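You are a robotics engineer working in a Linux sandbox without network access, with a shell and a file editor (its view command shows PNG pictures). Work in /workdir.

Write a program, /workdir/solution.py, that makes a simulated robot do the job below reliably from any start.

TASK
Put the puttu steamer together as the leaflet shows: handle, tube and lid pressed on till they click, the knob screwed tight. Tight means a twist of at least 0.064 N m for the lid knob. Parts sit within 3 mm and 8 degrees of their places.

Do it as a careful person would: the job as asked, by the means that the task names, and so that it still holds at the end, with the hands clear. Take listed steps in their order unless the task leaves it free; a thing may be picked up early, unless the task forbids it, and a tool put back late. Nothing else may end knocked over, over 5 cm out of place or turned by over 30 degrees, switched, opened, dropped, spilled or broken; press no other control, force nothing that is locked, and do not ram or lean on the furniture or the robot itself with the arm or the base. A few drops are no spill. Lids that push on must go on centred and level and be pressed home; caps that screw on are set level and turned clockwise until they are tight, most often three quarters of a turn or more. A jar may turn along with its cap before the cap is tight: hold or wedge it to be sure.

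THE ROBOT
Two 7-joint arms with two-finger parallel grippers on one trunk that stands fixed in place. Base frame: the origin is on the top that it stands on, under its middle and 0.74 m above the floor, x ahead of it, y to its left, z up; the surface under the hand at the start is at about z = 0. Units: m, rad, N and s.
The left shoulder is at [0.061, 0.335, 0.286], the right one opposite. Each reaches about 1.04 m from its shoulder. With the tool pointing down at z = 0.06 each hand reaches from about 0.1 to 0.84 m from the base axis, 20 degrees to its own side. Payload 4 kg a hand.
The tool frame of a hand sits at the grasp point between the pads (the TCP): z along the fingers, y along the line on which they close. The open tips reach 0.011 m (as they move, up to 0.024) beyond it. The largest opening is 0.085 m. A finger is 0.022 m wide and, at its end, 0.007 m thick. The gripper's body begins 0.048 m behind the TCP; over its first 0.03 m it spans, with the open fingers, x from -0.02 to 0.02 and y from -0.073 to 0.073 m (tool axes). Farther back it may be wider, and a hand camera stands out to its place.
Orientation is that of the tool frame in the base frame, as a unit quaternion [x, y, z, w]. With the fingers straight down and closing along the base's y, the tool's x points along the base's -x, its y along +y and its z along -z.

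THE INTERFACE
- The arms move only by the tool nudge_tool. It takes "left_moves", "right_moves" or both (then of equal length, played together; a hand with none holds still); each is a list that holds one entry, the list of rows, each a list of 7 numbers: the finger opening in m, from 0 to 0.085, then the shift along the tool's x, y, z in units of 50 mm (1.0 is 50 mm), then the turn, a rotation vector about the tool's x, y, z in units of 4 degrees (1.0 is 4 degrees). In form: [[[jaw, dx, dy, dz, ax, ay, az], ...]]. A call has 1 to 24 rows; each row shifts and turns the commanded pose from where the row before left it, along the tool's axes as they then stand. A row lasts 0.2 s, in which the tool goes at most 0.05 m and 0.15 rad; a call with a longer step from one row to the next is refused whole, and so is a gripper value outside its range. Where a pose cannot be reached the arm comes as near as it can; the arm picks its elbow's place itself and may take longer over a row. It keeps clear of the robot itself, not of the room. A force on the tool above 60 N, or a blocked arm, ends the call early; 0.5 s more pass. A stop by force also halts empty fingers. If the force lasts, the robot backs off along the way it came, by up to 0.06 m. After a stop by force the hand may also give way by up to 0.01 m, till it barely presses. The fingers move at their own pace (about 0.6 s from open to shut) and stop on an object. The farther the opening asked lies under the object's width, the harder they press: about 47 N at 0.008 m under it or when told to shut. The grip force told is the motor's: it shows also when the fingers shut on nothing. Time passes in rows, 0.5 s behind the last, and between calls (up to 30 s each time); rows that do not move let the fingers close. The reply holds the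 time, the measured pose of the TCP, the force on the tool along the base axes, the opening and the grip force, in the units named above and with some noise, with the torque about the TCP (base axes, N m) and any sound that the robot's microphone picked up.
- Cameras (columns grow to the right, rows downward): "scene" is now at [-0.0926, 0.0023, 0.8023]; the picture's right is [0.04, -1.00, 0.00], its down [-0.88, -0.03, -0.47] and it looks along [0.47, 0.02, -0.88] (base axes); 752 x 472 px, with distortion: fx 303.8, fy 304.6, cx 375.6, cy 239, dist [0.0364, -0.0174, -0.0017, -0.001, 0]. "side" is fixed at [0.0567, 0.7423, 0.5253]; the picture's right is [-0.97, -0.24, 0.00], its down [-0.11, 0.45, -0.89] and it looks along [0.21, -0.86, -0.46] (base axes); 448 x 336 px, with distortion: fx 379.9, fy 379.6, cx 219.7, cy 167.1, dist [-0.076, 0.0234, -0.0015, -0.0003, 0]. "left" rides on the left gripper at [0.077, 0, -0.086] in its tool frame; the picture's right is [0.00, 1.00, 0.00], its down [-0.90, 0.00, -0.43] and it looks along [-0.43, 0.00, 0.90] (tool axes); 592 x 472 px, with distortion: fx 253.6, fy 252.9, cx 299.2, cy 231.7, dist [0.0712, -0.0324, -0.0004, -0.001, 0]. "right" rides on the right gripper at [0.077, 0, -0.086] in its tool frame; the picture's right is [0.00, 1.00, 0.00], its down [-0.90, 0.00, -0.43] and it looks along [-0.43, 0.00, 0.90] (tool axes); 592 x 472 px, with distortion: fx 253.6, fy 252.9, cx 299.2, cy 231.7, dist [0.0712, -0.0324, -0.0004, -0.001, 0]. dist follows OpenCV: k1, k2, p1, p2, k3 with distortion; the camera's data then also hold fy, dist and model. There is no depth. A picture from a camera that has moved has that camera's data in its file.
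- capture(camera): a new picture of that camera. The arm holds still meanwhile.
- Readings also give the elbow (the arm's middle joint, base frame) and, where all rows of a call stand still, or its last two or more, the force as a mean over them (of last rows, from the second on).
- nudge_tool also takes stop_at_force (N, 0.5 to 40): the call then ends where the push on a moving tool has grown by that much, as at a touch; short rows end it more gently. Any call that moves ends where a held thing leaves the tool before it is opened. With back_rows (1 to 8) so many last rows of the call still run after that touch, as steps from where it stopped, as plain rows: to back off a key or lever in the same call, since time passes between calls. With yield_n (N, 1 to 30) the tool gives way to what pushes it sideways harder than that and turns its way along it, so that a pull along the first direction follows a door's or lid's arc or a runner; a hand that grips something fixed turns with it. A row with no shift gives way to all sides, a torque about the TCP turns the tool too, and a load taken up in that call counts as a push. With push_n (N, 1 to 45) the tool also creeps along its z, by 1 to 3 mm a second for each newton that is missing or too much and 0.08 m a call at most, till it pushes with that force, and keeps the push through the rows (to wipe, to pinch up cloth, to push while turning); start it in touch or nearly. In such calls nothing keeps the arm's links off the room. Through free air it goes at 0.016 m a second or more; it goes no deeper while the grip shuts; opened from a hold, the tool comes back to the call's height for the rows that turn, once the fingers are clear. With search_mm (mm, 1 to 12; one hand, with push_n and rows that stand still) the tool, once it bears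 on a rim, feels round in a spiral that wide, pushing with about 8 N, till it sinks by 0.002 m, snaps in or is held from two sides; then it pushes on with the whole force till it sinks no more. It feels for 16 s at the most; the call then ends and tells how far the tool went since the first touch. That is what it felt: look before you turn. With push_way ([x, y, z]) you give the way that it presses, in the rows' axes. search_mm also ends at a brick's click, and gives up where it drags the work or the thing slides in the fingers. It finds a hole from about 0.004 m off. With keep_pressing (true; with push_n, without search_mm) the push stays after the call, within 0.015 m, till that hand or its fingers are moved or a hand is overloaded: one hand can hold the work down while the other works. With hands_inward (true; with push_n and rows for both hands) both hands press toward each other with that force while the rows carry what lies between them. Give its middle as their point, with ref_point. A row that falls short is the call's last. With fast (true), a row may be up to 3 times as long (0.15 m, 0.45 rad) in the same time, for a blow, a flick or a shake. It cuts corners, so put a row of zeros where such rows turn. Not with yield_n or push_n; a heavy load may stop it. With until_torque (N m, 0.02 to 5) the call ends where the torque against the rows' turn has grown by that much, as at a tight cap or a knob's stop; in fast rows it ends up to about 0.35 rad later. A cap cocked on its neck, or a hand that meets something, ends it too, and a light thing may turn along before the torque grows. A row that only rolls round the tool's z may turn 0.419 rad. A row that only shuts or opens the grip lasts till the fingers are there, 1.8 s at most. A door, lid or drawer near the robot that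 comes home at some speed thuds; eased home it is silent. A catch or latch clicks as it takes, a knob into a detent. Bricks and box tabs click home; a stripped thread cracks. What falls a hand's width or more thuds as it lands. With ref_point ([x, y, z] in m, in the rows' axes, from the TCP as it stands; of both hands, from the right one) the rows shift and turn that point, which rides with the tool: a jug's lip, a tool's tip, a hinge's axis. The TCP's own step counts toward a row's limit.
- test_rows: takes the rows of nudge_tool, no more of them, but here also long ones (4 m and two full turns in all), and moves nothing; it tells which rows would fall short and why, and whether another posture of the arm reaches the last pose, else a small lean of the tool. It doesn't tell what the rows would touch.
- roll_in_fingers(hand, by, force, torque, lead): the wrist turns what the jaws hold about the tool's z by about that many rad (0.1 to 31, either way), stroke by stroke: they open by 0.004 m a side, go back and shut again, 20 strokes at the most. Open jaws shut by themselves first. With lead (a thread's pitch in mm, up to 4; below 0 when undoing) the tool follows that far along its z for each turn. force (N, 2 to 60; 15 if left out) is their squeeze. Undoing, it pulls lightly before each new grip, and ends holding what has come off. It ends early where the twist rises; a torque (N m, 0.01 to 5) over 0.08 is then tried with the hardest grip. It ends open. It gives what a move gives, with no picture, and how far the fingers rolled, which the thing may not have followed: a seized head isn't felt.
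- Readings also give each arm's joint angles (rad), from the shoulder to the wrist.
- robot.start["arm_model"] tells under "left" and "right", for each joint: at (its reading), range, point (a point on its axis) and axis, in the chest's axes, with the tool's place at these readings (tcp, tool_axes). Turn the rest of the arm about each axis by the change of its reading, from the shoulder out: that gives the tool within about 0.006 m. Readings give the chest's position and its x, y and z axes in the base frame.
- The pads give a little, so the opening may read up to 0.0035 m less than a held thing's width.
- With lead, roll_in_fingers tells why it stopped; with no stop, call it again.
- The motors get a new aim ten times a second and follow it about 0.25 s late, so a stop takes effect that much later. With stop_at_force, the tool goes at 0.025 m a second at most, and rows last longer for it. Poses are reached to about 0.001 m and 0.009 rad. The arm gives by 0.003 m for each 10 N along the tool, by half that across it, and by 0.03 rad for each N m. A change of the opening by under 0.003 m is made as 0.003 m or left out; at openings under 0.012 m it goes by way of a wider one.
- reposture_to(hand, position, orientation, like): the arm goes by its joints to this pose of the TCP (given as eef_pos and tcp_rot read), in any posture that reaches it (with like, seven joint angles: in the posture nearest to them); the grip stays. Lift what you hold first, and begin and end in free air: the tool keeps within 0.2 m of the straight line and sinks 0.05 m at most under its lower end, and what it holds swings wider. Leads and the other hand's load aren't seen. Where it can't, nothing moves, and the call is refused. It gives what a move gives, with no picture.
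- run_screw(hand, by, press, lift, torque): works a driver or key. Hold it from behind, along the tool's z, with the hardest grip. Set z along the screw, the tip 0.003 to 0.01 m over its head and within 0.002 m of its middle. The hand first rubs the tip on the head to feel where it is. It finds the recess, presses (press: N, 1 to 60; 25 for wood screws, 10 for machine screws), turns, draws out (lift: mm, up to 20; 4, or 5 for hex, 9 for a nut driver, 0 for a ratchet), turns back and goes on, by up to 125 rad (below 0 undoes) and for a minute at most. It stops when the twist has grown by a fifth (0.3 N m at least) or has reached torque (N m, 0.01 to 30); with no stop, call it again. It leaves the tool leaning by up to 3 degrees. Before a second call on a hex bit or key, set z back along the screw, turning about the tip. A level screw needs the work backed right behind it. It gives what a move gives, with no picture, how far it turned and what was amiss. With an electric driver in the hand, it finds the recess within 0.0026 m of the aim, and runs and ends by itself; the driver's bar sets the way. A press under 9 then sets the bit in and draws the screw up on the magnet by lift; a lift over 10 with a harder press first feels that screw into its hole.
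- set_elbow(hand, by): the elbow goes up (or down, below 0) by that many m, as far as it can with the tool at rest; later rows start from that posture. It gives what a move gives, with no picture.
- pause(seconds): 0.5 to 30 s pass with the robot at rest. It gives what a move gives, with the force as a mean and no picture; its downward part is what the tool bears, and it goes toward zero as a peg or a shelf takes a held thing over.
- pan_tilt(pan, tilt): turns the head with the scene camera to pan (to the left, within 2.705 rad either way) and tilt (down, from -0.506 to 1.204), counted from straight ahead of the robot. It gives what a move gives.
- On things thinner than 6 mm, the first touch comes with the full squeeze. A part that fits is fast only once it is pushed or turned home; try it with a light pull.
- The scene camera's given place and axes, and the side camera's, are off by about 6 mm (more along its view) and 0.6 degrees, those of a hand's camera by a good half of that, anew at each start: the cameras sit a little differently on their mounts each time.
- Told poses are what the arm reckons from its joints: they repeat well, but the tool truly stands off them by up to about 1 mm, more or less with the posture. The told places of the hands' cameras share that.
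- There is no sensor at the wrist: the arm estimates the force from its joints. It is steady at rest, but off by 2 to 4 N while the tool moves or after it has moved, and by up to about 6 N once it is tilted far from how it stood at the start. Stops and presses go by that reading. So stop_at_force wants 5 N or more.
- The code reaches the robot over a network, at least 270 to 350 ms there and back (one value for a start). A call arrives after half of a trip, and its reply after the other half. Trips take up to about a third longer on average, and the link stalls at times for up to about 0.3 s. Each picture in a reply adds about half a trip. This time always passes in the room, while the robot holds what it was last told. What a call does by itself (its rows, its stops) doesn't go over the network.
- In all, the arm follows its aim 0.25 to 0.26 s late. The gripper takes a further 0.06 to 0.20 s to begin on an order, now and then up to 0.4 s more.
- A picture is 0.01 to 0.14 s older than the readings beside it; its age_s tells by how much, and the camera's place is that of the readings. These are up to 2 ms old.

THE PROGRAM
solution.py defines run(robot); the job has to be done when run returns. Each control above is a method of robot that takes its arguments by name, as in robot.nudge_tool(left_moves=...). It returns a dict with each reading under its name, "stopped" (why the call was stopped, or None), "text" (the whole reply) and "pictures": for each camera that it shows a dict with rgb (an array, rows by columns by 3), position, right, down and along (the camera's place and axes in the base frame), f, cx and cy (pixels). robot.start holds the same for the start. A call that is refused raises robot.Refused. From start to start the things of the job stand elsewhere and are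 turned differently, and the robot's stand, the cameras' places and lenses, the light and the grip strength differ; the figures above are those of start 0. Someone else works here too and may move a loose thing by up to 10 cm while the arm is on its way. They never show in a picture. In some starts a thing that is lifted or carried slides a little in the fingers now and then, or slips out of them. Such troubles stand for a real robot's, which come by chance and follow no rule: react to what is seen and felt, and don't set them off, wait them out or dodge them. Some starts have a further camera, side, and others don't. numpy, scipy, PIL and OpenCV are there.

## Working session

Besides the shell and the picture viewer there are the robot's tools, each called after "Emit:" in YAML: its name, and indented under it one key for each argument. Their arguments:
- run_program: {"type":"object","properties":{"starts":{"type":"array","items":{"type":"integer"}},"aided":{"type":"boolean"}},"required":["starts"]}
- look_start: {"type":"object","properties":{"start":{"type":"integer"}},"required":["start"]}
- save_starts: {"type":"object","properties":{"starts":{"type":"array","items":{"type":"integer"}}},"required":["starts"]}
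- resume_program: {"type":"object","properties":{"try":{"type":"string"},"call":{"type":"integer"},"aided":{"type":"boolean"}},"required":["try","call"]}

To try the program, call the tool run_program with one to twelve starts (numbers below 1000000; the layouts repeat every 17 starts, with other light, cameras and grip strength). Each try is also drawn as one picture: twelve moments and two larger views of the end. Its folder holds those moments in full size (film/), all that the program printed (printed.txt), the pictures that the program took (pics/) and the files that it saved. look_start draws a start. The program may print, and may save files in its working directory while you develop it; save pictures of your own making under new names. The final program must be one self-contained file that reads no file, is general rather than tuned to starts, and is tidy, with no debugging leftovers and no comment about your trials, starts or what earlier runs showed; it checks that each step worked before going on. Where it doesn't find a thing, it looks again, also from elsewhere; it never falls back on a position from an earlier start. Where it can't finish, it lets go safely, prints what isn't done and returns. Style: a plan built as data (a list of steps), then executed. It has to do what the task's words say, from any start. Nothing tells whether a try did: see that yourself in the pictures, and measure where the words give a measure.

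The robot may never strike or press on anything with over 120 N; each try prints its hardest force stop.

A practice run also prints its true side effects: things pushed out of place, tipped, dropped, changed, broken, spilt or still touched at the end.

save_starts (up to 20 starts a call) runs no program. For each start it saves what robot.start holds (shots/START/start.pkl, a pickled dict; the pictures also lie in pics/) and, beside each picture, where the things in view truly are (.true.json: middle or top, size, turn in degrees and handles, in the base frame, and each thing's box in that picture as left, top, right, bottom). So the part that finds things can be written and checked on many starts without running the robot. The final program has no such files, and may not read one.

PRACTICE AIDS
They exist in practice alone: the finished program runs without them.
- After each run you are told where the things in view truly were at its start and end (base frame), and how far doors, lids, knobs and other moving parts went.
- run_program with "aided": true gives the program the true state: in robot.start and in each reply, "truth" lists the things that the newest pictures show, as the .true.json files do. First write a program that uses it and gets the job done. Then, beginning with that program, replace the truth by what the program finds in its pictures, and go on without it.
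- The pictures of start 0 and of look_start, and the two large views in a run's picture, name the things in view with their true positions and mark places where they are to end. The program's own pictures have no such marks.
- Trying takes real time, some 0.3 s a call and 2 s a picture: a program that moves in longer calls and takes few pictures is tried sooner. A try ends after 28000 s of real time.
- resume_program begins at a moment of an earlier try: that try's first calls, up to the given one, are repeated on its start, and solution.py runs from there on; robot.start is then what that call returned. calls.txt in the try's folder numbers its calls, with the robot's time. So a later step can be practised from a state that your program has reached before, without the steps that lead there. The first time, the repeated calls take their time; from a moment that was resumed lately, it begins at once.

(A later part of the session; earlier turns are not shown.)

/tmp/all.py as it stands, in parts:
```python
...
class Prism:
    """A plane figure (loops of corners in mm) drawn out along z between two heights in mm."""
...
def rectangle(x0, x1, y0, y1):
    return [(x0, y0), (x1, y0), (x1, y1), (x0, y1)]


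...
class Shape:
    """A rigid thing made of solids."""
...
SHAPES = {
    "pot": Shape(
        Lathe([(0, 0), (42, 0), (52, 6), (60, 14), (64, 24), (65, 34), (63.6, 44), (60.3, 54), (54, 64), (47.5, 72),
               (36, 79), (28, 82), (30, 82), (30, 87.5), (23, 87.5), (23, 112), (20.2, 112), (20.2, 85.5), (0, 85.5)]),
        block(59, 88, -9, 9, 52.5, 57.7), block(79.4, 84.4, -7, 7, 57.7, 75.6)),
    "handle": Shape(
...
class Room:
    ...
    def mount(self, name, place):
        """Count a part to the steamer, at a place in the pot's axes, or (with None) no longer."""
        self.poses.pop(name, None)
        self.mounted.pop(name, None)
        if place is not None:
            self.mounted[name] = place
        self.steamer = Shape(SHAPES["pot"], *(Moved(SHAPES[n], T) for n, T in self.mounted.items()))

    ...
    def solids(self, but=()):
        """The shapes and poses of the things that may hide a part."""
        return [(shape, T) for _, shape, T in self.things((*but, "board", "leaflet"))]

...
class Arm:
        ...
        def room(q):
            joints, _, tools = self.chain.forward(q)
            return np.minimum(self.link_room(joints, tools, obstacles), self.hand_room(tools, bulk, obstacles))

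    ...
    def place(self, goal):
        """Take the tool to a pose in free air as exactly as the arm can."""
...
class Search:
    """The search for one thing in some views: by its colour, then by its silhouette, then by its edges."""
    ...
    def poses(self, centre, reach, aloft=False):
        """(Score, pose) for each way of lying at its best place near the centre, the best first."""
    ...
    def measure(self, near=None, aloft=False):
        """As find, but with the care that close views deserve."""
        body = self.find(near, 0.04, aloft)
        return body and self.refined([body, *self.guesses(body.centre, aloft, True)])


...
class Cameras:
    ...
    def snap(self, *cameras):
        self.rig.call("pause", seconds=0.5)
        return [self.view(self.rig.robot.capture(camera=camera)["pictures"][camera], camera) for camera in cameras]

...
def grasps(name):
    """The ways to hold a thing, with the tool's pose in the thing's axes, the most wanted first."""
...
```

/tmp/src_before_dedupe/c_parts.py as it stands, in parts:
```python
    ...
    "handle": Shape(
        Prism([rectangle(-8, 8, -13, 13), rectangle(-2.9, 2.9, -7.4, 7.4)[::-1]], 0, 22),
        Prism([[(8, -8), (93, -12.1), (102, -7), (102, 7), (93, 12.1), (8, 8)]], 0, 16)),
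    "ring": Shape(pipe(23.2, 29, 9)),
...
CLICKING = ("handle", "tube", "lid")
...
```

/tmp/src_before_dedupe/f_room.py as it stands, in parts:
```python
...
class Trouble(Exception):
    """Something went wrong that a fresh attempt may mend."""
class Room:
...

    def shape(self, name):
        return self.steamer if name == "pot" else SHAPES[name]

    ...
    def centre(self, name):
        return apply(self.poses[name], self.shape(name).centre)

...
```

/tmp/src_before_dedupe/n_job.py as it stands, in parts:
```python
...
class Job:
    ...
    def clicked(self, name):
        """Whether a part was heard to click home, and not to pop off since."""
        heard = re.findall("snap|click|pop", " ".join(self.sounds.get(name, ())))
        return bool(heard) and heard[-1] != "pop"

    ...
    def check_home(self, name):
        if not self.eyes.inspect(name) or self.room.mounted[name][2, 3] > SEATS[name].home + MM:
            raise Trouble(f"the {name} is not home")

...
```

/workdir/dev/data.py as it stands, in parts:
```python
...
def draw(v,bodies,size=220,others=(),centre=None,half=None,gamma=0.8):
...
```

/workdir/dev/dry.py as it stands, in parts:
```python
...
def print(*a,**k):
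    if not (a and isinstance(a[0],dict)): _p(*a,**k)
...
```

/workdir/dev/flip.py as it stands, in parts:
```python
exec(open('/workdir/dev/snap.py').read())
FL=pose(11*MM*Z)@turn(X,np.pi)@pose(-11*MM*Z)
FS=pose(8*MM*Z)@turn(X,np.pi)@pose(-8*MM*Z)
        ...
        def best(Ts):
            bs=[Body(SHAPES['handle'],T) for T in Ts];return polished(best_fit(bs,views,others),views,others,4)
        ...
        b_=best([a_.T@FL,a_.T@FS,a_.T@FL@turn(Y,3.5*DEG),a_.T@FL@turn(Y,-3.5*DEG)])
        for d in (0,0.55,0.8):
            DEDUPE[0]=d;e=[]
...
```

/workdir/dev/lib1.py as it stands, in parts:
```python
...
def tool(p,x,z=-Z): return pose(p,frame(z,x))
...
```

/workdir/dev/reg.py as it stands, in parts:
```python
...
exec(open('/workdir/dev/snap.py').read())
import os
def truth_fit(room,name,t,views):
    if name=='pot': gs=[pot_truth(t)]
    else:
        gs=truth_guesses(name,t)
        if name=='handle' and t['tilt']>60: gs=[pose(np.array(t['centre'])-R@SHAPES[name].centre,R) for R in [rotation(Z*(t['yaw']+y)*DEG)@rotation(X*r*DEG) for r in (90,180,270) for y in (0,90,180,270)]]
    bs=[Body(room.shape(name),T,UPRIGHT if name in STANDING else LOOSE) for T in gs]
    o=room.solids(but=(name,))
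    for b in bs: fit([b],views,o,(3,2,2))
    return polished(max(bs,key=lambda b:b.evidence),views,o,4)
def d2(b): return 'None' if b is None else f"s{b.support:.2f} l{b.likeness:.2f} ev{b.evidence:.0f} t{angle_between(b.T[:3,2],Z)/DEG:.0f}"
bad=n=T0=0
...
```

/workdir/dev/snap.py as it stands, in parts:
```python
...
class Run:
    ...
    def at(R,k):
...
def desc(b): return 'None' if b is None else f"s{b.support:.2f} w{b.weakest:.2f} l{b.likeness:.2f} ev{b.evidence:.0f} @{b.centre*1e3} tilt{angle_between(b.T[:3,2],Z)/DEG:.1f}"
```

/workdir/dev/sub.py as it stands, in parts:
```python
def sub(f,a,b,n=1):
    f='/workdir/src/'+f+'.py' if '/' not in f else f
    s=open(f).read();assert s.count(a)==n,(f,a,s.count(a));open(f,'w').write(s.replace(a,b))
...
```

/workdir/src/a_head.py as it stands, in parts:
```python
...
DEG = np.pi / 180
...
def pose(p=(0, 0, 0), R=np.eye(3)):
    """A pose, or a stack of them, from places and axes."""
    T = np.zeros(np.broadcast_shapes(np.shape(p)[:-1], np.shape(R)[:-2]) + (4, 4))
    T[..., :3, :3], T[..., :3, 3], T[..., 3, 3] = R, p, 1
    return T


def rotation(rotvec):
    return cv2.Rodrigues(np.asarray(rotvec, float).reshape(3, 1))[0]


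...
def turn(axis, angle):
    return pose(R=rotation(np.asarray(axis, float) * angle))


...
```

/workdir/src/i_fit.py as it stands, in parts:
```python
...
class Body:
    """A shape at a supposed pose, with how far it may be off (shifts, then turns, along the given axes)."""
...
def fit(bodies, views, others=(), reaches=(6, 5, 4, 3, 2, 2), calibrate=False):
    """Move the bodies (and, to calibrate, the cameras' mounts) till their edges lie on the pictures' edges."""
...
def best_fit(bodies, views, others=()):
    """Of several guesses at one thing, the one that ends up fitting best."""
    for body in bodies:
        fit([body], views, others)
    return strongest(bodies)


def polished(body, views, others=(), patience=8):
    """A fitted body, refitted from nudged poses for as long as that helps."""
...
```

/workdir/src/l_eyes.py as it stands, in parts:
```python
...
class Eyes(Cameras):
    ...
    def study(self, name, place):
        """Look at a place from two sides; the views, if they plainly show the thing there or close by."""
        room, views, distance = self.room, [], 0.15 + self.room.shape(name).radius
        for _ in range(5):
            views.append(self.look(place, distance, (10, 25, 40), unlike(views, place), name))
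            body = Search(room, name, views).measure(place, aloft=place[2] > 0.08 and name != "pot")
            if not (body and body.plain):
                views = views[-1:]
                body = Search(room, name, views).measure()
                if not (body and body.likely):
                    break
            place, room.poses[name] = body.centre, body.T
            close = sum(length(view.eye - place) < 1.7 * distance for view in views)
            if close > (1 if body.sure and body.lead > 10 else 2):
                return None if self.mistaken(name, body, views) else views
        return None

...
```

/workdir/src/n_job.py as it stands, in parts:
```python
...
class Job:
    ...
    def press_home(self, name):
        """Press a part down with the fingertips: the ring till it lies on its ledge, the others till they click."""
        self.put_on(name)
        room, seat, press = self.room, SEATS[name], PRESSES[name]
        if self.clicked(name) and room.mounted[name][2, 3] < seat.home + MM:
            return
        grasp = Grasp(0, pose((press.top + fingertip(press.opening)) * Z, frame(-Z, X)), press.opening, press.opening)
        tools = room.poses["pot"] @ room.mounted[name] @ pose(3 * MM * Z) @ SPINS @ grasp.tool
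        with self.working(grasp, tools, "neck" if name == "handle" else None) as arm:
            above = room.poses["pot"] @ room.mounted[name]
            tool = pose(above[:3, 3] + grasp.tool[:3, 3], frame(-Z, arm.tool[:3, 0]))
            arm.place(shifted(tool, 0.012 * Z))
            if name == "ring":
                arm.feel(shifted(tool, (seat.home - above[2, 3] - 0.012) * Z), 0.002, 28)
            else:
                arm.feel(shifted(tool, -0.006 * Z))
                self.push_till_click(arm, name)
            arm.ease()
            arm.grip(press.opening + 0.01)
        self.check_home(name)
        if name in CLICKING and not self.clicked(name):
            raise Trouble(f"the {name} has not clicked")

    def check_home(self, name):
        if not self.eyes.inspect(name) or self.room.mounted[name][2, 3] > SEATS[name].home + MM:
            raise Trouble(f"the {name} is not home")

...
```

```bash
cd /workdir; cat > /tmp/a.py <<'E'
exec(open('/workdir/dev/snap.py').read())
ims=[]
for f,k in (('030_start17',29),('031_start34',29),('032_start40',24),('032_start33',33)):
    R=Run(f);j,s,a=R.at(k)
    views=j.search.views if s['what']=='measure' else a[1]
    j.room.mount('handle',None);others=j.room.solids(but=('handle',))
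    t=s['truth']['handle'];Rz=rotation(Z*t['yaw']*DEG)
    b=Body(SHAPES['handle'],pose(np.array(t['centre'])-Rz@SHAPES['handle'].centre,Rz));fit([b],views,others,(3,2,2));print(desc(b),t['centre'])
    for v in views[-2:]: ims.append(draw(v,[b],400,others,gamma=0.55))
Image.fromarray(np.vstack([np.hstack(ims[:4]),np.hstack(ims[4:])])).save('/tmp/o.png')
E
export OMP_NUM_THREADS=1 OPENBLAS_NUM_THREADS=1; python /tmp/a.py; cat src/b_solids.py
```

```text
s0.55 w0.49 l1.00 ev367 @[ 196.57 -148.38   70.92] tilt0.6 [0.197, -0.149, 0.07]
s0.52 w0.45 l1.00 ev324 @[ 196.7  -148.7    70.88] tilt0.7 [0.197, -0.149, 0.07]
s0.60 w0.60 l1.00 ev422 @[ 210.92 -323.14   21.61] tilt1.0 [0.211, -0.323, 0.021]
s0.46 w0.45 l1.00 ev187 @[187.99 169.17  69.07] tilt3.3 [0.188, 0.169, 0.069]


# ---------------------------------------------------------------- solids

class Outline:
    """A plane figure (loops of corners, in m, solid on their left) with its signed distance."""

    RIM = 25 * MM

    def __init__(self, *loops):
        self.loops = [np.asarray(loop, float) for loop in loops]
        corners = np.vstack(self.loops)
        self.low, self.high = corners.min(0) - self.RIM, corners.max(0) + self.RIM
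        self.cell = max(0.2 * MM, np.sqrt(np.prod(self.high - self.low)) / 500)
        solid = np.zeros(np.ceil((self.high - self.low) / self.cell).astype(int)[::-1] + 2, np.uint8)
        cv2.fillPoly(solid, [np.round((loop - self.low) / self.cell * 16).astype(np.int32)
                             for loop in self.loops], 1, shift=4)
        outside, inside = (cv2.distanceTransform(m, cv2.DIST_L2, cv2.DIST_MASK_PRECISE)
                           for m in (1 - solid, solid))
        self.table = np.where(solid, 1 - inside, outside) * self.cell

    def distance(self, q):
        near = np.clip(q, self.low, self.high)
        cell = ((near - self.low) / self.cell + 0.5).astype(int)
        d, beyond = self.table[cell[..., 1], cell[..., 0]], length(q - near)
        return np.where(beyond > 0, np.sqrt(d * d + beyond * (beyond + 2 * self.RIM)), d)


def outward(a, b):
    d = unit(b - a)
    return np.stack([d[..., 1], -d[..., 0]], -1)


def spaced(a, b, pitch):
    count = int(np.ceil(length(b - a) / pitch))
    return a + np.outer((np.arange(count) + 0.5) / count, b - a)


class Lathe:
    """A solid of revolution about z, from the (radius, height) corners of its section in mm."""

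    def __init__(self, section):
        self.a = np.array(section, float) * MM
        self.b = np.roll(self.a, -1, 0)
        self.outline = Outline(np.where(self.a[:, :1] > 0, self.a, self.a - [5 * MM, 0]))

    def distance(self, p):
        return self.outline.distance(np.stack([np.hypot(p[..., 0], p[..., 1]), p[..., 2]], -1))

    @functools.cache
    def lines(self, pitch):
        """Rows of (angle, radius, height, normals before and after) on the rims, and of points on the flanks."""
        rims, flanks = [], []
        normals = outward(self.a, self.b)
        for a, b, before, n in zip(self.a, self.b, np.roll(normals, 1, 0), normals):
            if a[0] > 0:
                angles = np.linspace(0, 2 * np.pi, max(12, int(2 * np.pi * a[0] / pitch)), endpoint=False)
                rims += [(angle, *a, *before, *n) for angle in angles]
            if min(a[0], b[0]) > 0 and n[0] > 0.1:
                flanks += [(*p, *n) for p in spaced(a, b, pitch)]
        return np.array(rims).T, np.array(flanks).T

    def edges(self, eye, pitch):
        """Points, directions and outward normals of the sharp rims, and of the outline seen from eye."""
        (angle, r, z, ar, az, br, bz), (fr, fz, nr, nz) = self.lines(pitch)
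        out = eye[0] * np.cos(angle) + eye[1] * np.sin(angle) - r
        grazed = (ar * out + az * (eye[2] - z)) * (br * out + bz * (eye[2] - z)) < 0
        keep = grazed | (ar * br + az * bz < np.cos(35 * DEG))
        found = [self.ring(angle[keep], r[keep], z[keep], unit(np.c_[ar + br, az + bz][keep]).T)]
        c = (nr * fr - nz * (eye[2] - fz)) / (nr * max(np.hypot(*eye[:2]), 1e-6))
        ok = abs(c) < 0.98
        for side in (-1, 1):
            angle = np.arctan2(eye[1], eye[0]) + side * np.arccos(c[ok])
            found.append(self.ring(angle, fr[ok], fz[ok], (nr[ok], nz[ok]), (-nz[ok], nr[ok])))
        return [np.vstack(column) for column in zip(*found)]

    @staticmethod
    def ring(angle, r, z, normal=(0, 0), way=None):
        c, s, one = np.cos(angle), np.sin(angle), np.ones_like(angle)
        along = (-s, c, 0 * one) if way is None else (way[0] * c, way[0] * s, way[1] * one)
        return [np.column_stack(v) for v in
                ((r * c, r * s, z * one), along, (normal[0] * c, normal[0] * s, normal[1] * one))]

    def skin(self, pitch):
        section = np.vstack([self.a] + [spaced(a, b, pitch) for a, b in zip(self.a, self.b) if a[0] + b[0] > 0])
        return np.vstack([self.ring(np.linspace(0, 2 * np.pi, 1 + int(2 * np.pi * r / pitch), False), r, z)[0]
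                          for r, z in section])

    def pieces(self, pitch):
        """Sets of points whose hulls together hold the solid."""
        points = self.skin(pitch)
        cuts = np.linspace(points[:, 2].min(), points[:, 2].max(), 2 + len(self.a) // 5)
        return [points[(points[:, 2] > a - pitch) & (points[:, 2] < b + pitch)] for a, b in itertools.pairwise(cuts)]


class Prism:
    """A plane figure (loops of corners in mm) drawn out along z between two heights in mm."""

    def __init__(self, loops, low, high):
        self.outline = Outline(*(np.array(loop, float) * MM for loop in loops))
        self.low, self.high = low * MM, high * MM

    def distance(self, p):
        flat = self.outline.distance(p[..., :2])
        tall = np.maximum(self.low - p[..., 2], p[..., 2] - self.high)
        return np.minimum(np.maximum(flat, tall), 0) + np.hypot(np.maximum(flat, 0), np.maximum(tall, 0))

    @functools.cache
    def lines(self, pitch):
        found = []
        for loop in self.outline.loops:
            for before, a, b in zip(np.roll(loop, 1, 0), loop, np.roll(loop, -1, 0)):
                n, m = np.r_[outward(a, b), 0], np.r_[outward(before, a), 0]
                lines = [(np.r_[a, self.low], np.r_[b, self.low], n - Z),
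                         (np.r_[a, self.high], np.r_[b, self.high], n + Z)]
                if np.cross(m, n)[2] > 0.5:
                    lines.append((np.r_[a, self.low], np.r_[a, self.high], n + m))
                found += [(p, unit(q1 - q0), unit(normal))
                          for q0, q1, normal in lines for p in spaced(q0, q1, pitch)]
        return list(np.array(found).transpose(1, 0, 2))

    def edges(self, eye, pitch):
        return self.lines(pitch)

    def skin(self, pitch):
        corners = np.vstack(self.outline.loops)
        spans = zip(np.r_[corners.min(0), self.low], np.r_[corners.max(0), self.high])
        grid = np.stack(np.meshgrid(*(np.linspace(a, b, 2 + int((b - a) / pitch)) for a, b in spans)), -1)
        grid = grid.reshape(-1, 3)
        return np.vstack([grid[abs(self.distance(grid) + pitch / 2) < pitch / 2 + self.outline.cell],
                          self.lines(pitch)[0]])

    def pieces(self, pitch):
        return [np.vstack([self.lines(pitch)[0], *([(*p, self.low), (*p, self.high)] for p in self.outline.loops[0])])]


def rectangle(x0, x1, y0, y1):
    return [(x0, y0), (x1, y0), (x1, y1), (x0, y1)]


def block(x0, x1, y0, y1, z0, z1):
    return Prism([rectangle(x0, x1, y0, y1)], z0, z1)


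class Moved:
    """A solid at a pose."""

    def __init__(self, solid, T):
        self.solid, self.T, self.back = solid, T, inverse(T)

    def distance(self, p):
        return self.solid.distance(apply(self.back, p))

    def edges(self, eye, pitch):
        points, ways, normals = self.solid.edges(apply(self.back, eye), pitch)
        return apply(self.T, points), ways @ self.T[:3, :3].T, normals @ self.T[:3, :3].T

    def skin(self, pitch):
        return apply(self.T, self.solid.skin(pitch))

    def pieces(self, pitch):
        return [apply(self.T, piece) for piece in self.solid.pieces(pitch)]


class Shape:
    """A rigid thing made of solids."""

    def __init__(self, *solids, pitch=4 * MM):
        self.solids, self.skins = solids, {}
        self.points = self.skin(pitch)
        self.corners = [piece for s in solids for piece in s.pieces(2 * pitch)]
        self.centre = (self.points.min(0) + self.points.max(0)) / 2
        self.radius = length(self.points - self.centre).max() + MM

    def distance(self, p):
        return np.min([s.distance(p) for s in self.solids], 0)

    def edges(self, eye, pitch):
        return [np.vstack(column) for column in zip(*(s.edges(eye, pitch) for s in self.solids))]

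    def skin(self, pitch):
        if pitch not in self.skins:
            self.skins[pitch] = np.vstack([s.skin(pitch) for s in self.solids])
        return self.skins[pitch]

    def pieces(self, pitch):
        return self.corners

    def hides(self, points, eye):
        """Which points have some of this shape between them and the eye (all in its own axes)."""
        way = unit(eye - points)
        mid = np.sum((self.centre - points) * way, 1)
        room = self.radius ** 2 - np.sum((self.centre - points) ** 2, 1) + mid ** 2
        half = np.sqrt(np.maximum(room, 0))
        t, end = np.maximum(mid - half, 0), np.minimum(mid + half, length(eye - points))
        hidden = np.zeros(len(points), bool)
        live = np.flatnonzero((room > 0) & (t < end))
        for step in range(40):
            if not len(live):
                break
            d = self.distance(points[live] + way[live] * t[live, None])
            hidden[live] = d <= 0
            t[live] += np.maximum(d, (0.6 + 0.1 * step) * MM)
            live = live[(d > 0) & (t[live] < end[live])]
        return hidden
```

View /tmp/o.png

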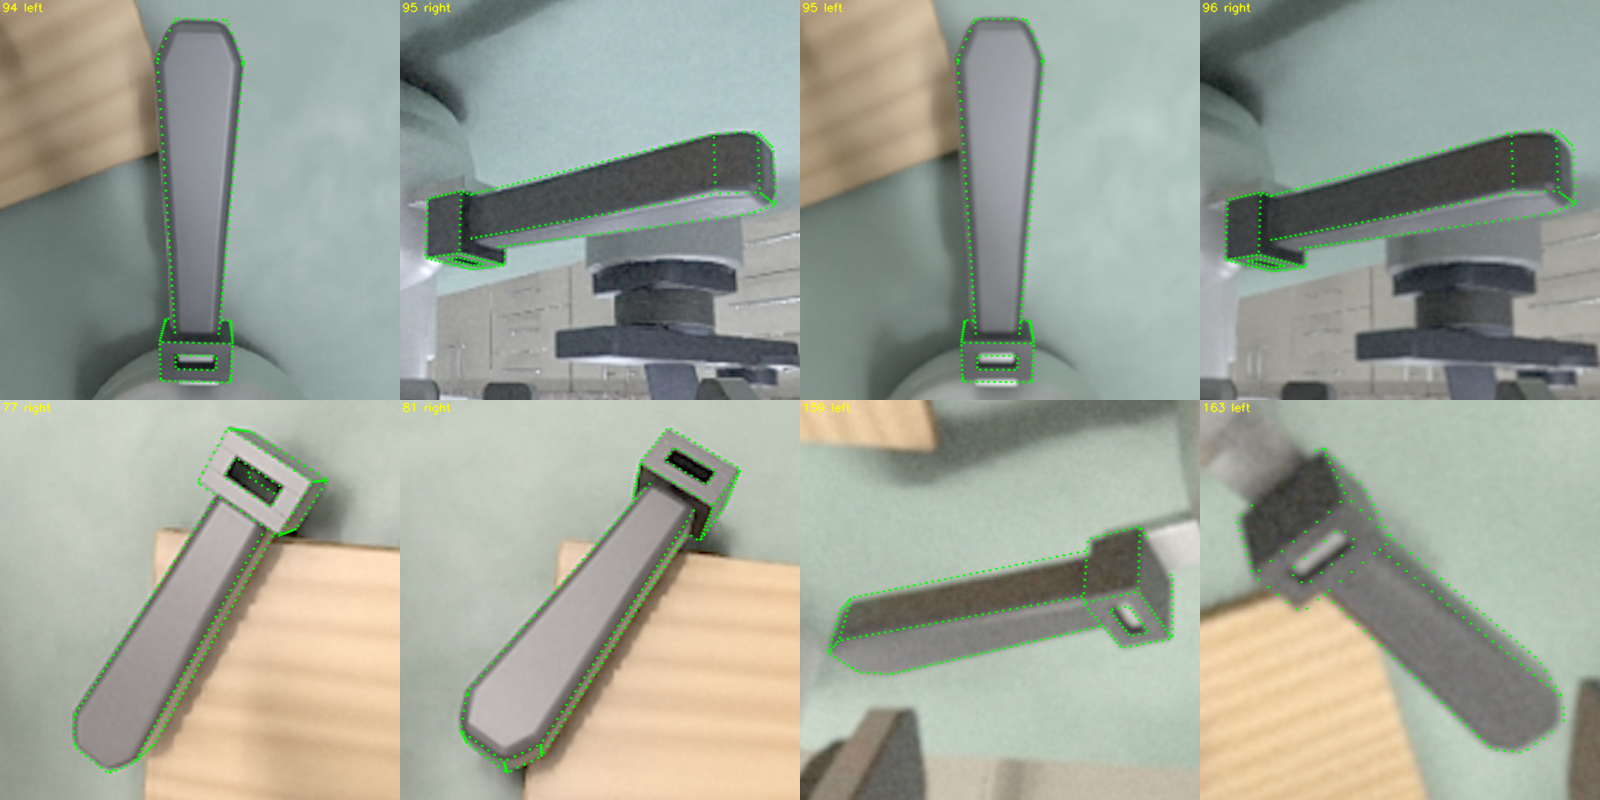

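```bash
cd /workdir; cat > /tmp/hfit.py <<'E'
exec(open('/workdir/dev/snap.py').read())
cases=[]
for f,ks in (('030_start17',(21,27,29,32)),('031_start34',(21,29)),('032_start40',(24,33)),('032_start33',(24,30)),('032_start31',(21,33)),('032_start26',(27,49)),('032_start28',(24,32)),('032_start19',(27,36)),('032_start22',(24,53))):
    R=Run(f)
    for k in ks:
        j,s,a=R.at(k)
        views=j.search.views if s['what']=='measure' else a[1]
        j.room.mount('handle',None);others=j.room.solids(but=('handle',))
        t=s['truth']['handle'];Rz=rotation(Z*t['yaw']*DEG)@(rotation(X*np.pi) if t['tilt']>90 else np.eye(3))
        T=pose(np.array(t['centre'])-Rz@SHAPES['handle'].centre,Rz)
        bs=[Body(SHAPES['handle'],T@pose(SHAPES['handle'].centre)@turn(Y,d*DEG)@pose(-SHAPES['handle'].centre)) for d in ({0,t['tilt'],-t['tilt']} if t['tilt']<90 else (0,3,-3))]
        b=polished(best_fit(bs,views,others),views,others,3);cases.append((b.T,views,others))
def make(p,chamfer):
    w0,w1,x1,x2,w2,lo,hi,c,sx,sy,sz=p
    sock=Prism([rectangle(-sx,sx,-sy,sy),rectangle(-2.9,2.9,-7.4,7.4)[::-1]],0,sz)
    def loop(i): return [(8,-w0+i),(x1-0.3*i,-w1+i),(x2-i,-w2+0.6*i),(x2-i,w2-0.6*i),(x1-0.3*i,w1-i),(8,w0-i)]
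    if chamfer: return Shape(sock,Prism([loop(0)],lo+c,hi-c),Prism([loop(c)],lo,hi))
    return Shape(sock,Prism([loop(0)],lo,hi))
def score(sh):
    tot=0;sup=[]
    for T,views,others in cases:
        b=Body(sh,T);fit([b],views,others,(3,2,2));tot+=b.evidence;sup.append(b.support)
    return tot/len(cases),np.mean(sup)
ch=int(sys.argv[1])
p=np.array([9,12.1,93,102,7,0,16,0,8,13,22.]) if not ch else np.array([9.3,12.7,93,102,7.5,0,16,2,8,13,22.])
print('old',score(SHAPES['handle']));best=score(make(p,ch));print(best,flush=True)
for step in (0.6,0.6,0.3):
    for i in range(len(p)):
        if i==7 and not ch: continue
        for sg in (1,-1):
            moved=False
            while True:
                q=p.copy();q[i]+=sg*step;s=score(make(q,ch))
                if s[0]>best[0]+0.5: p,best,moved=q,s,True
                else: break
            if moved: break
    print(p,best,flush=True)
E
export OMP_NUM_THREADS=1 OPENBLAS_NUM_THREADS=1; (python /tmp/hfit.py 0 > /tmp/f1 2>&1 &  python /tmp/hfit.py 1 > /tmp/f2 2>&1; wait); cat /tmp/f1 /tmp/f2
```

```text
old (np.float64(307.4822844010183), np.float64(0.5361335183345551))
(np.float64(253.61411485938157), np.float64(0.5004846139841223))
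[  7.8  11.5  93.  102.    7.    0.6  16.6   0.    8.   13.   21.4] (np.float64(320.1250771427358), np.float64(0.5518957672040203))
[  7.2  11.5  92.4 101.4   7.    0.6  16.6   0.    8.   13.   21.4] (np.float64(334.3825066808555), np.float64(0.5647374376998655))
[  7.2  11.5  92.4 101.4   7.    0.6  16.6   0.    8.   13.   21.4] (np.float64(334.3825066808555), np.float64(0.5647374376998655))
old (np.float64(307.4822844010183), np.float64(0.5361335183345551))
(np.float64(260.1664497327458), np.float64(0.4702405098517917))
[  8.1  12.7  92.4 102.    8.1   0.   17.2   2.6   8.   13.   21.4] (np.float64(383.57772943604664), np.float64(0.5260770274345135))
[  8.1  12.7  92.4 102.    8.1   0.   17.2   2.6   8.   13.   21.4] (np.float64(383.57772943604664), np.float64(0.5260770274345135))
[  8.1  12.7  92.4 101.7   8.1  -0.3  17.2   2.6   8.   13.   21.7] (np.float64(385.7260222909344), np.float64(0.5308272904231887))
```

```bash
cd /workdir; python - <<'E'
s=open('/workdir/dev/flip.py').read()
s=s.replace("FL=pose(","""import os
def make(p,chamfer):
    w0,w1,x1,x2,w2,lo,hi,c,sx,sy,sz=p
    sock=Prism([rectangle(-sx,sx,-sy,sy),rectangle(-2.9,2.9,-7.4,7.4)[::-1]],0,sz)
    def loop(i): return [(8,-w0+i),(x1-0.3*i,-w1+i),(x2-i,-w2+0.6*i),(x2-i,w2-0.6*i),(x1-0.3*i,w1-i),(8,w0-i)]
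    if chamfer: return Shape(sock,Prism([loop(0)],lo+c,hi-c),Prism([loop(c)],lo,hi))
    return Shape(sock,Prism([loop(0)],lo,hi))
V=os.environ.get('V')
if V=='A': SHAPES['handle']=make([7.2,11.5,92.4,101.4,7,0.6,16.6,0,8,13,21.6],0)
if V=='B': SHAPES['handle']=make([8.1,12.7,92.4,101.8,8.1,0,17.2,2.6,8,13,21.7],1)
FL=pose(""",1)
s=s.replace("for d in (0,0.55,0.8)","for d in (0,0.55)")
open('/workdir/dev/flip.py','w').write(s)
E
export OMP_NUM_THREADS=1 OPENBLAS_NUM_THREADS=1; L="032_start31 032_start40 032_start25 032_start33 032_start19 030_start1 032_start22 032_start26 032_start28 031_start4 031_start34 030_start17"; (V=A python dev/flip.py $L > /tmp/f1 2>&1 &  V=B python dev/flip.py $L > /tmp/f2 2>&1; wait); paste /tmp/f1 <(cut -d' ' -f6- /tmp/f2) | grep -E 'measure|\*'
```

```text
start31 21 measure 2 0  409/ 327   380/ 330  s0.58/0.55	 501/ 480   419/ 406  s0.58/0.59
start31 30 examine 2 177  292/ 299*  293/ 248  s0.56/0.52	 509/ 468   417/ 374  s0.55/0.54
start40 24 measure 2 0  429/ 362   460/ 390  s0.61/0.57	 699/ 565   681/ 546  s0.68/0.60
start25 24 measure 2 0  324/ 241   311/ 225  s0.56/0.49	 275/ 234   204/ 161  s0.45/0.43
start33 24 measure 2 10  346/ 269   336/ 265  s0.58/0.51	 383/ 293   368/ 277  s0.53/0.48
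start19 27 measure 2 0  310/ 222   308/ 230  s0.53/0.47	 332/ 234   268/ 192  s0.48/0.43
start1 21 measure 2 0  286/ 175   286/ 177  s0.51/0.43	 245/ 174   200/ 119  s0.43/0.39
start22 24 measure 2 0  410/ 352   391/ 338  s0.62/0.58	 470/ 435   397/ 350  s0.57/0.54
start22 31 examine 2 0  127/  87   123/  87  s0.69/0.57	 109/ 101    99/ 101* s0.54/0.49
start22 32 measure 2 0  127/  87   123/  87  s0.69/0.57	 109/ 101    99/ 101* s0.54/0.49
start22 35 measure 2 0  399/ 300   377/ 288  s0.61/0.57	 465/ 409   401/ 339  s0.57/0.54
start22 36 measure 3 0  583/ 481   515/ 419  s0.61/0.57	 799/ 718   675/ 607  s0.60/0.57
start22 43 gauge 2 158 -198/-225   -86/ -78* s0.11/0.11	-286/-292  -113/ -87* s0.10/0.11
start22 52 measure 2 0  336/ 237   342/ 258  s0.61/0.51	 458/ 270   383/ 207  s0.59/0.54
start22 53 measure 3 0  500/ 343   510/ 373  s0.59/0.49	 707/ 458   622/ 386  s0.58/0.52
start26 27 measure 2 0  386/ 318   380/ 328  s0.58/0.54	 419/ 264   383/ 242  s0.52/0.44
start26 41 measure 2 0  378/ 284   360/ 269  s0.60/0.52	 347/ 266   271/ 186  s0.49/0.44
start28 24 measure 2 0  272/ 251   269/ 258  s0.50/0.48	 433/ 343   424/ 321  s0.53/0.48
start28 30 gauge 2 1  340/ 220   350/ 233  s0.57/0.51	 434/ 440*  358/ 342  s0.50/0.52
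start28 31 gauge 2 1  293/ 220   298/ 235  s0.54/0.49	 386/ 426*  347/ 320  s0.49/0.52
start4 24 measure 2 10  269/ 181   269/ 191  s0.49/0.43	 294/ 181   263/ 171  s0.45/0.39
start4 31 measure 2 10   24/  11    28/  27  s0.40/0.34	  22/  12    29/  23  s0.37/0.35
start4 34 measure 2 10  285/ 165   285/ 189  s0.53/0.44	 156/ 128   104/  99  s0.39/0.37
start4 40 examine 2 0    0/   0*    0/   0* s0.00/0.00	   0/   0*    0/   0* s0.00/0.00
start4 41 measure 2 0    0/   0*    0/   0* s0.00/0.00	   0/   0*    0/   0* s0.00/0.00
start4 44 measure 2 0  243/ 177   243/ 179  s0.50/0.45	 159/ 105   129/ 107  s0.40/0.37
start4 51 measure 2 0  217/ 120   207/ 116  s0.48/0.40	 280/ 242   238/ 197  s0.46/0.44
start4 56 gauge 2 19 -134/-134*   15/  13  s0.17/0.18	  15/  39*   43/  68* s0.31/0.32
start4 57 gauge 2 19 -105/-116    27/  10  s0.23/0.23	 -69/ -79     1/   7* s0.26/0.26
start34 21 measure 2 0  375/ 280   354/ 274  s0.62/0.53	 370/ 242   311/ 203  s0.52/0.45
start34 26 gauge 2 1  202/ 207*  186/ 195* s0.47/0.46	 294/ 236   303/ 247  s0.46/0.43
start17 21 measure 2 0  382/ 295   361/ 292  s0.62/0.56	 431/ 278   372/ 234  s0.57/0.47
```

```bash
cd /workdir; cp /tmp/src_before_dedupe/a_head.py /tmp/src_before_dedupe/i_fit.py src/; PYTHONPATH=dev python - <<'E'
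from sub import *
sub('src/c_parts.py','''rectangle(-2.9, 2.9, -7.4, 7.4)[::-1]], 0, 22),
        Prism([[(8, -8), (93, -12.1), (102, -7), (102, 7), (93, 12.1), (8, 8)]], 0, 16)),''','''rectangle(-2.9, 2.9, -7.4, 7.4)[::-1]], 0, 21.6),
        Prism([[(8, -7.2), (92.4, -11.5), (101.4, -7), (101.4, 7), (92.4, 11.5), (8, 7.2)]], 0.6, 16.6)),''')
sub('src/l_eyes.py','''            body = Search(room, name, views).measure(place, aloft=place[2] > 0.08 and name != "pot")''','''            body = Search(room, name, views).measure(place, aloft=place[2] > max(0.06, shape.centre[2] + 0.015))''')
sub('src/l_eyes.py','''        room, views, distance = self.room, [], 0.15 + self.room.shape(name).radius
        for _ in range(5):''','''        room, views, shape = self.room, [], self.room.shape(name)
        distance = 0.15 + shape.radius
        for _ in range(5):''')
sub('src/n_job.py','''        self.check_home(name)
        if name in CLICKING and not self.clicked(name):
            raise Trouble(f"the {name} has not clicked")
''','''        if name in CLICKING and not self.clicked(name):
            if name == "handle":  # it also fits its tab upside down, so it is to be measured and set on anew
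                room.loosen(name)
            raise Trouble(f"the {name} has not clicked")
        self.check_home(name)
''')
sub('src/f_room.py','''    def shape(self, name):''','''    def loosen(self, name):
        T = self.poses["pot"] @ self.mounted[name]
        self.mount(name, None)
        self.poses[name] = T

    def shape(self, name):''')
E
dev/ar.sh 032_start25 "set the knob on its stud cpu" 0 60 | grep -v 'cpu[0-9]*$' | head -70
```

```text
417 737 meas #89 knob 1 -> knob s0.60 w0.60 l0.51 ev83 lead37 @[ 139.8 -363.7 -1.6] e[ -4.2 2.3 -12.6] tilt 172.3/180.0
421 745 meas #90 knob 2 -> knob s0.48 w0.46 l0.57 ev103 lead42 @[ 143.4 -365.4 11.3] e[-0.6 0.6 0.3] tilt 179.1/180.0
427 756 . knob s0.47 w0.46 ev158 @[ 143.4 -365.4 11.4] e[-0.6 0.6 0.4] tilt 179.3/180.0 3
429 760 > right {'saf': 9} z 32.3 F [-1. 1.7 -2.7] w 38.0 {}
431 762 !! TROUBLE the fingers did not close on the thing as planned
431 762 PRINT set the knob on its stud: the fingers did not close on the thing as planned
436 769 meas #93 pot 1 -> pot s0.46 w0.46 l0.45 ev232 @[272.3 -40.6 123.5] e[0.7 0.4] yaw+0.9
442 784 meas #94 pot 2 -> pot s0.45 w0.45 l0.48 ev492 @[272.1 -41. 123.6] e[ 0.4 -0. ] yaw+0.9
447 799 meas #95 knob 1 -> knob s0.51 w0.51 l0.51 ev68 lead26 @[ 144.6 -365.3 17.1] e[ 0.6 -0.3 6.1] tilt 176.3/180.0
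451 807 meas #96 knob 2 -> knob s0.50 w0.48 ev112 lead41 @[ 143.5 -365.1 12.1] e[-0.5 -0.1 1.1] tilt 178.5/180.0
457 818 . knob s0.48 w0.47 ev164 @[ 143.5 -365.3 11.9] e[-0.5 -0.3 0.9] tilt 179.0/180.0 3
459 822 > right {'saf': 9} z 32.4 F [-0.5 2.6 -3.5] w 38.4 {}
460 824 > right {} z 32.2 F [-2. 3.3 -2.1] w 0.0 {'stopped': 'LEFT
461 825 !! TROUBLE the fingers did not close on the thing as planned
461 825 PRINT set the knob on its stud: the fingers did not close on the thing as planned
466 832 meas #99 pot 1 -> pot s0.53 w0.53 l0.31 ev352 @[271.7 -40. 123.5] e[0. 0.9] yaw+0.9(old)
470 842 meas #100 pot 2 -> pot s0.48 w0.43 l0.44 ev563 lead415 @[271.8 -40.6 123.6] e[0.1 0.3] yaw+1.0(old)
476 858 meas #101 knob 1 -> knob s0.57 w0.57 l0.49 ev57 lead31 @[ 116.9 -347.8 15.4] e[-27.1 17.2 4.4] tilt 162.2/180.0(old)
480 865 meas #102 knob 2 -> knob s0.43 w0.42 l0.56 ev58 lead22 @[ 118.9 -348.7 11.2] e[-25.1 16.3 0.2] tilt 178.8/180.0(old)
480 865 !! TROUBLE no hand can get at the knob
480 865 PRINT set the knob on its stud: no hand can get at the knob
485 876 meas #104 pot 1 -> pot s0.55 w0.55 l0.50 ev274 lead233 @[271.7 -41.1 123.5] e[0.1 0.1] yaw+1.2(old)
488 883 meas #105 pot 2 -> pot s0.45 w0.40 ev438 @[271.7 -41.1 123.6] e[0.1 0.2] yaw+1.2(old)
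494 897 meas #106 knob 1 -> knob s0.46 w0.46 l0.43 ev17 lead6 @[ 118.9 -346.3 9.7] e[-25.1 18.7 -1.3] tilt 42.1/180.0(old)
500 912 meas #107 knob 2 -> knob s0.41 w0.34 l0.56 ev46 lead19 @[ 118.5 -348.9 10.9] e[-25.5 16.1 -0.1] tilt 178.3/180.0(old)
500 912 !! TROUBLE no hand can get at the knob
500 912 PRINT set the knob on its stud: no hand can get at the knob
503 917 meas #109 pot 1 -> pot s0.49 w0.49 ev309 lead56 @[271.6 -39.9 123.6] e[-0.3 0.7] yaw+0.5(old)
506 925 meas #110 pot 2 -> pot s0.47 w0.46 ev574 @[271.6 -40.5 123.7] e[-0.1 0.3] yaw+0.7(old)
511 938 meas #111 knob 1 -> knob s0.47 w0.47 l0.50 ev32 lead6 @[ 115.2 -351.3 5.2] e[-28.8 13.7 -5.8] tilt 177.2/180.0(old)
515 945 meas #112 knob 2 -> knob s0.45 w0.41 l0.60 ev68 lead26 @[ 118.7 -348.9 10.6] e[-25.3 16.1 -0.4] tilt 178.6/180.0(old)
515 945 !! TROUBLE no hand can get at the knob
515 945 PRINT set the knob on its stud: no hand can get at the knob
518 950 meas #114 pot 1 -> pot s0.46 w0.46 ev275 lead103 @[272.4 -40.1 123.7] e[0.7 0.9] yaw+0.9(old)
521 958 meas #115 pot 2 -> pot s0.46 w0.45 ev554 @[272.1 -40.7 123.8] e[0.4 0.1] yaw+0.7(old)
526 970 meas #116 knob 1 -> knob s0.45 w0.45 ev29 lead5 @[ 121.1 -349.6 14.7] e[-22.9 15.4 3.7] tilt 174.7/180.0(old)
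530 977 meas #117 knob 2 -> knob s0.49 w0.43 l0.60 ev77 lead62 @[ 119.1 -349.6 12. ] e[-24.9 15.4 1. ] tilt 175.5/180.0(old)
530 977 !! TROUBLE no hand can get at the knob
530 977 PRINT set the knob on its stud: no hand can get at the knob
533 987 PRINT Not done: set the knob on its stud; screw the knob tight
533 987 rss 324 cpu 147.306811606
```

```bash
cd /workdir; cat > /tmp/a.py <<'E'
exec(open('/workdir/dev/snap.py').read())
R=Run('032_start25')
for n,name,a,r in R.replies:
    if (428<=n<=431 or 458<=n<=462) and name!='capture':
        h='right';T=Rotation.from_quat(r[h+'_tcp_rot']).as_matrix()
        print(n,name,r.get(h+'_eef_pos'),'z',T[:,2],'y',T[:,1],r[h+'_gripper_width'],r[h+'_finger_force'],r.get(h+'_ft_force'),r.get('stopped'))
ims=[]
for k in (92,98,102):
    j,s,a=R.at(k);views=j.search.views if s['what']=='measure' else a[1]
    if s['what']=='confirm': b=Body(SHAPES['knob'],j.room.poses['knob']);print(j.room.boards and [B[:3,3] for B in j.room.boards])
    for v in views[-2:]: ims.append(draw(v,[b],400,half=60,gamma=0.7))
Image.fromarray(np.vstack([np.hstack(ims[:3]),np.hstack(ims[3:])])).save('/tmp/o.png')
for g in grasps('knob'): print(round(g.cost,1),g.width,g.tool[:3,3]*1e3,g.tool[:3,2])
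E
export OMP_NUM_THREADS=1 OPENBLAS_NUM_THREADS=1; python /tmp/a.py
```

```text
428 nudge_tool [0.1733, -0.3735, 0.0476] z [-0.69  0.2  -0.7 ] y [ 0.28  0.96 -0.01] 0.038 0.1 [-0.6, 2.2, -3.3] None
429 nudge_tool [0.1578, -0.3692, 0.0323] z [-0.69  0.2  -0.7 ] y [ 0.28  0.96 -0.01] 0.038 0.1 [-1.0, 1.7, -2.7] None
430 nudge_tool [0.158, -0.3691, 0.0324] z [-0.69  0.2  -0.7 ] y [ 0.28  0.96 -0.01] 0.0241 37.1 [-0.4, 1.6, -2.6] None
431 nudge_tool [0.158, -0.3691, 0.0323] z [-0.69  0.2  -0.7 ] y [ 0.28  0.96 -0.01] 0.0384 0.1 [-0.5, 1.5, -2.9] None
458 nudge_tool [0.1708, -0.3803, 0.0486] z [-0.62  0.35 -0.7 ] y [ 0.51  0.86 -0.02] 0.0384 0.1 [-0.6, 2.6, -3.0] None
459 nudge_tool [0.1563, -0.3728, 0.0324] z [-0.62  0.35 -0.7 ] y [ 0.51  0.86 -0.02] 0.0384 0.1 [-0.5, 2.6, -3.5] None
460 nudge_tool [0.1564, -0.3727, 0.0322] z [-0.62  0.35 -0.7 ] y [ 0.51  0.86 -0.02] 0.0 30.8 [-2.0, 3.3, -2.1] stopped in row 1 (right hand): the held thing left the tool; the commanded pose is now the measured one
461 nudge_tool [0.1564, -0.3728, 0.0321] z [-0.62  0.35 -0.7 ] y [ 0.51  0.86 -0.02] 0.038 0.1 [-2.0, 3.3, -2.1] None
462 nudge_tool [0.1869, -0.3901, 0.0662] z [-0.62  0.35 -0.7 ] y [ 0.51  0.86 -0.02] 0.038 0.0 [-0.9, 3.3, -3.6] None
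[array([ 0.33,  0.17, -0.  ]), array([ 0.33, -0.32, -0.  ])]
[array([ 0.33,  0.17, -0.  ]), array([ 0.33, -0.32, -0.  ])]
0.0 0.026000000000000002 [ 0.    0.   35.16] [ 0.  0. -1.]
0.0 0.026000000000000002 [ 0.    0.   35.16] [ 0.  0. -1.]
0.8 0.026000000000000002 [ 8.1   0.   33.37] [-0.42  0.   -0.91]
1.2 0.026000000000000002 [ 8.1   0.   33.37] [-0.42  0.   -0.91]
1.5 0.026000000000000002 [13.55  0.   29.55] [-0.71  0.   -0.71]
2.0 0.0154 [  0.     0.   -16.64] [-0.  0.  1.]
2.0 0.0154 [  0.     0.   -16.64] [-0.  0.  1.]
2.1 0.026000000000000002 [13.55  0.   29.55] [-0.71  0.   -0.71]
2.2 0.026000000000000002 [17.37  0.   24.1 ] [-0.91  0.   -0.42]
2.6 0.026000000000000002 [19.66  0.   15.  ] [-1.  0. -0.]
2.7 0.0154 [  7.4    0.   -15.33] [-0.34  0.    0.94]
2.9 0.0154 [  7.4    0.   -15.33] [-0.34  0.    0.94]
3.0 0.026000000000000002 [17.37  0.   24.1 ] [-0.91  0.   -0.42]
3.4 0.026000000000000002 [19.66  0.   15.  ] [-1.  0. -0.]
3.5 0.0154 [ 15.3   0.  -10.3] [-0.71  0.    0.71]
4.1 0.0154 [ 15.3   0.  -10.3] [-0.71  0.    0.71]
4.5 0.026000000000000002 [13.9  0.   1.1] [-0.71  0.    0.71]
5.1 0.026000000000000002 [13.9  0.   1.1] [-0.71  0.    0.71]
6.6 0.026000000000000002 [ 0.    0.   -4.66] [-0.  0.  1.]
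6.6 0.026000000000000002 [ 0.    0.   -4.66] [-0.  0.  1.]
```

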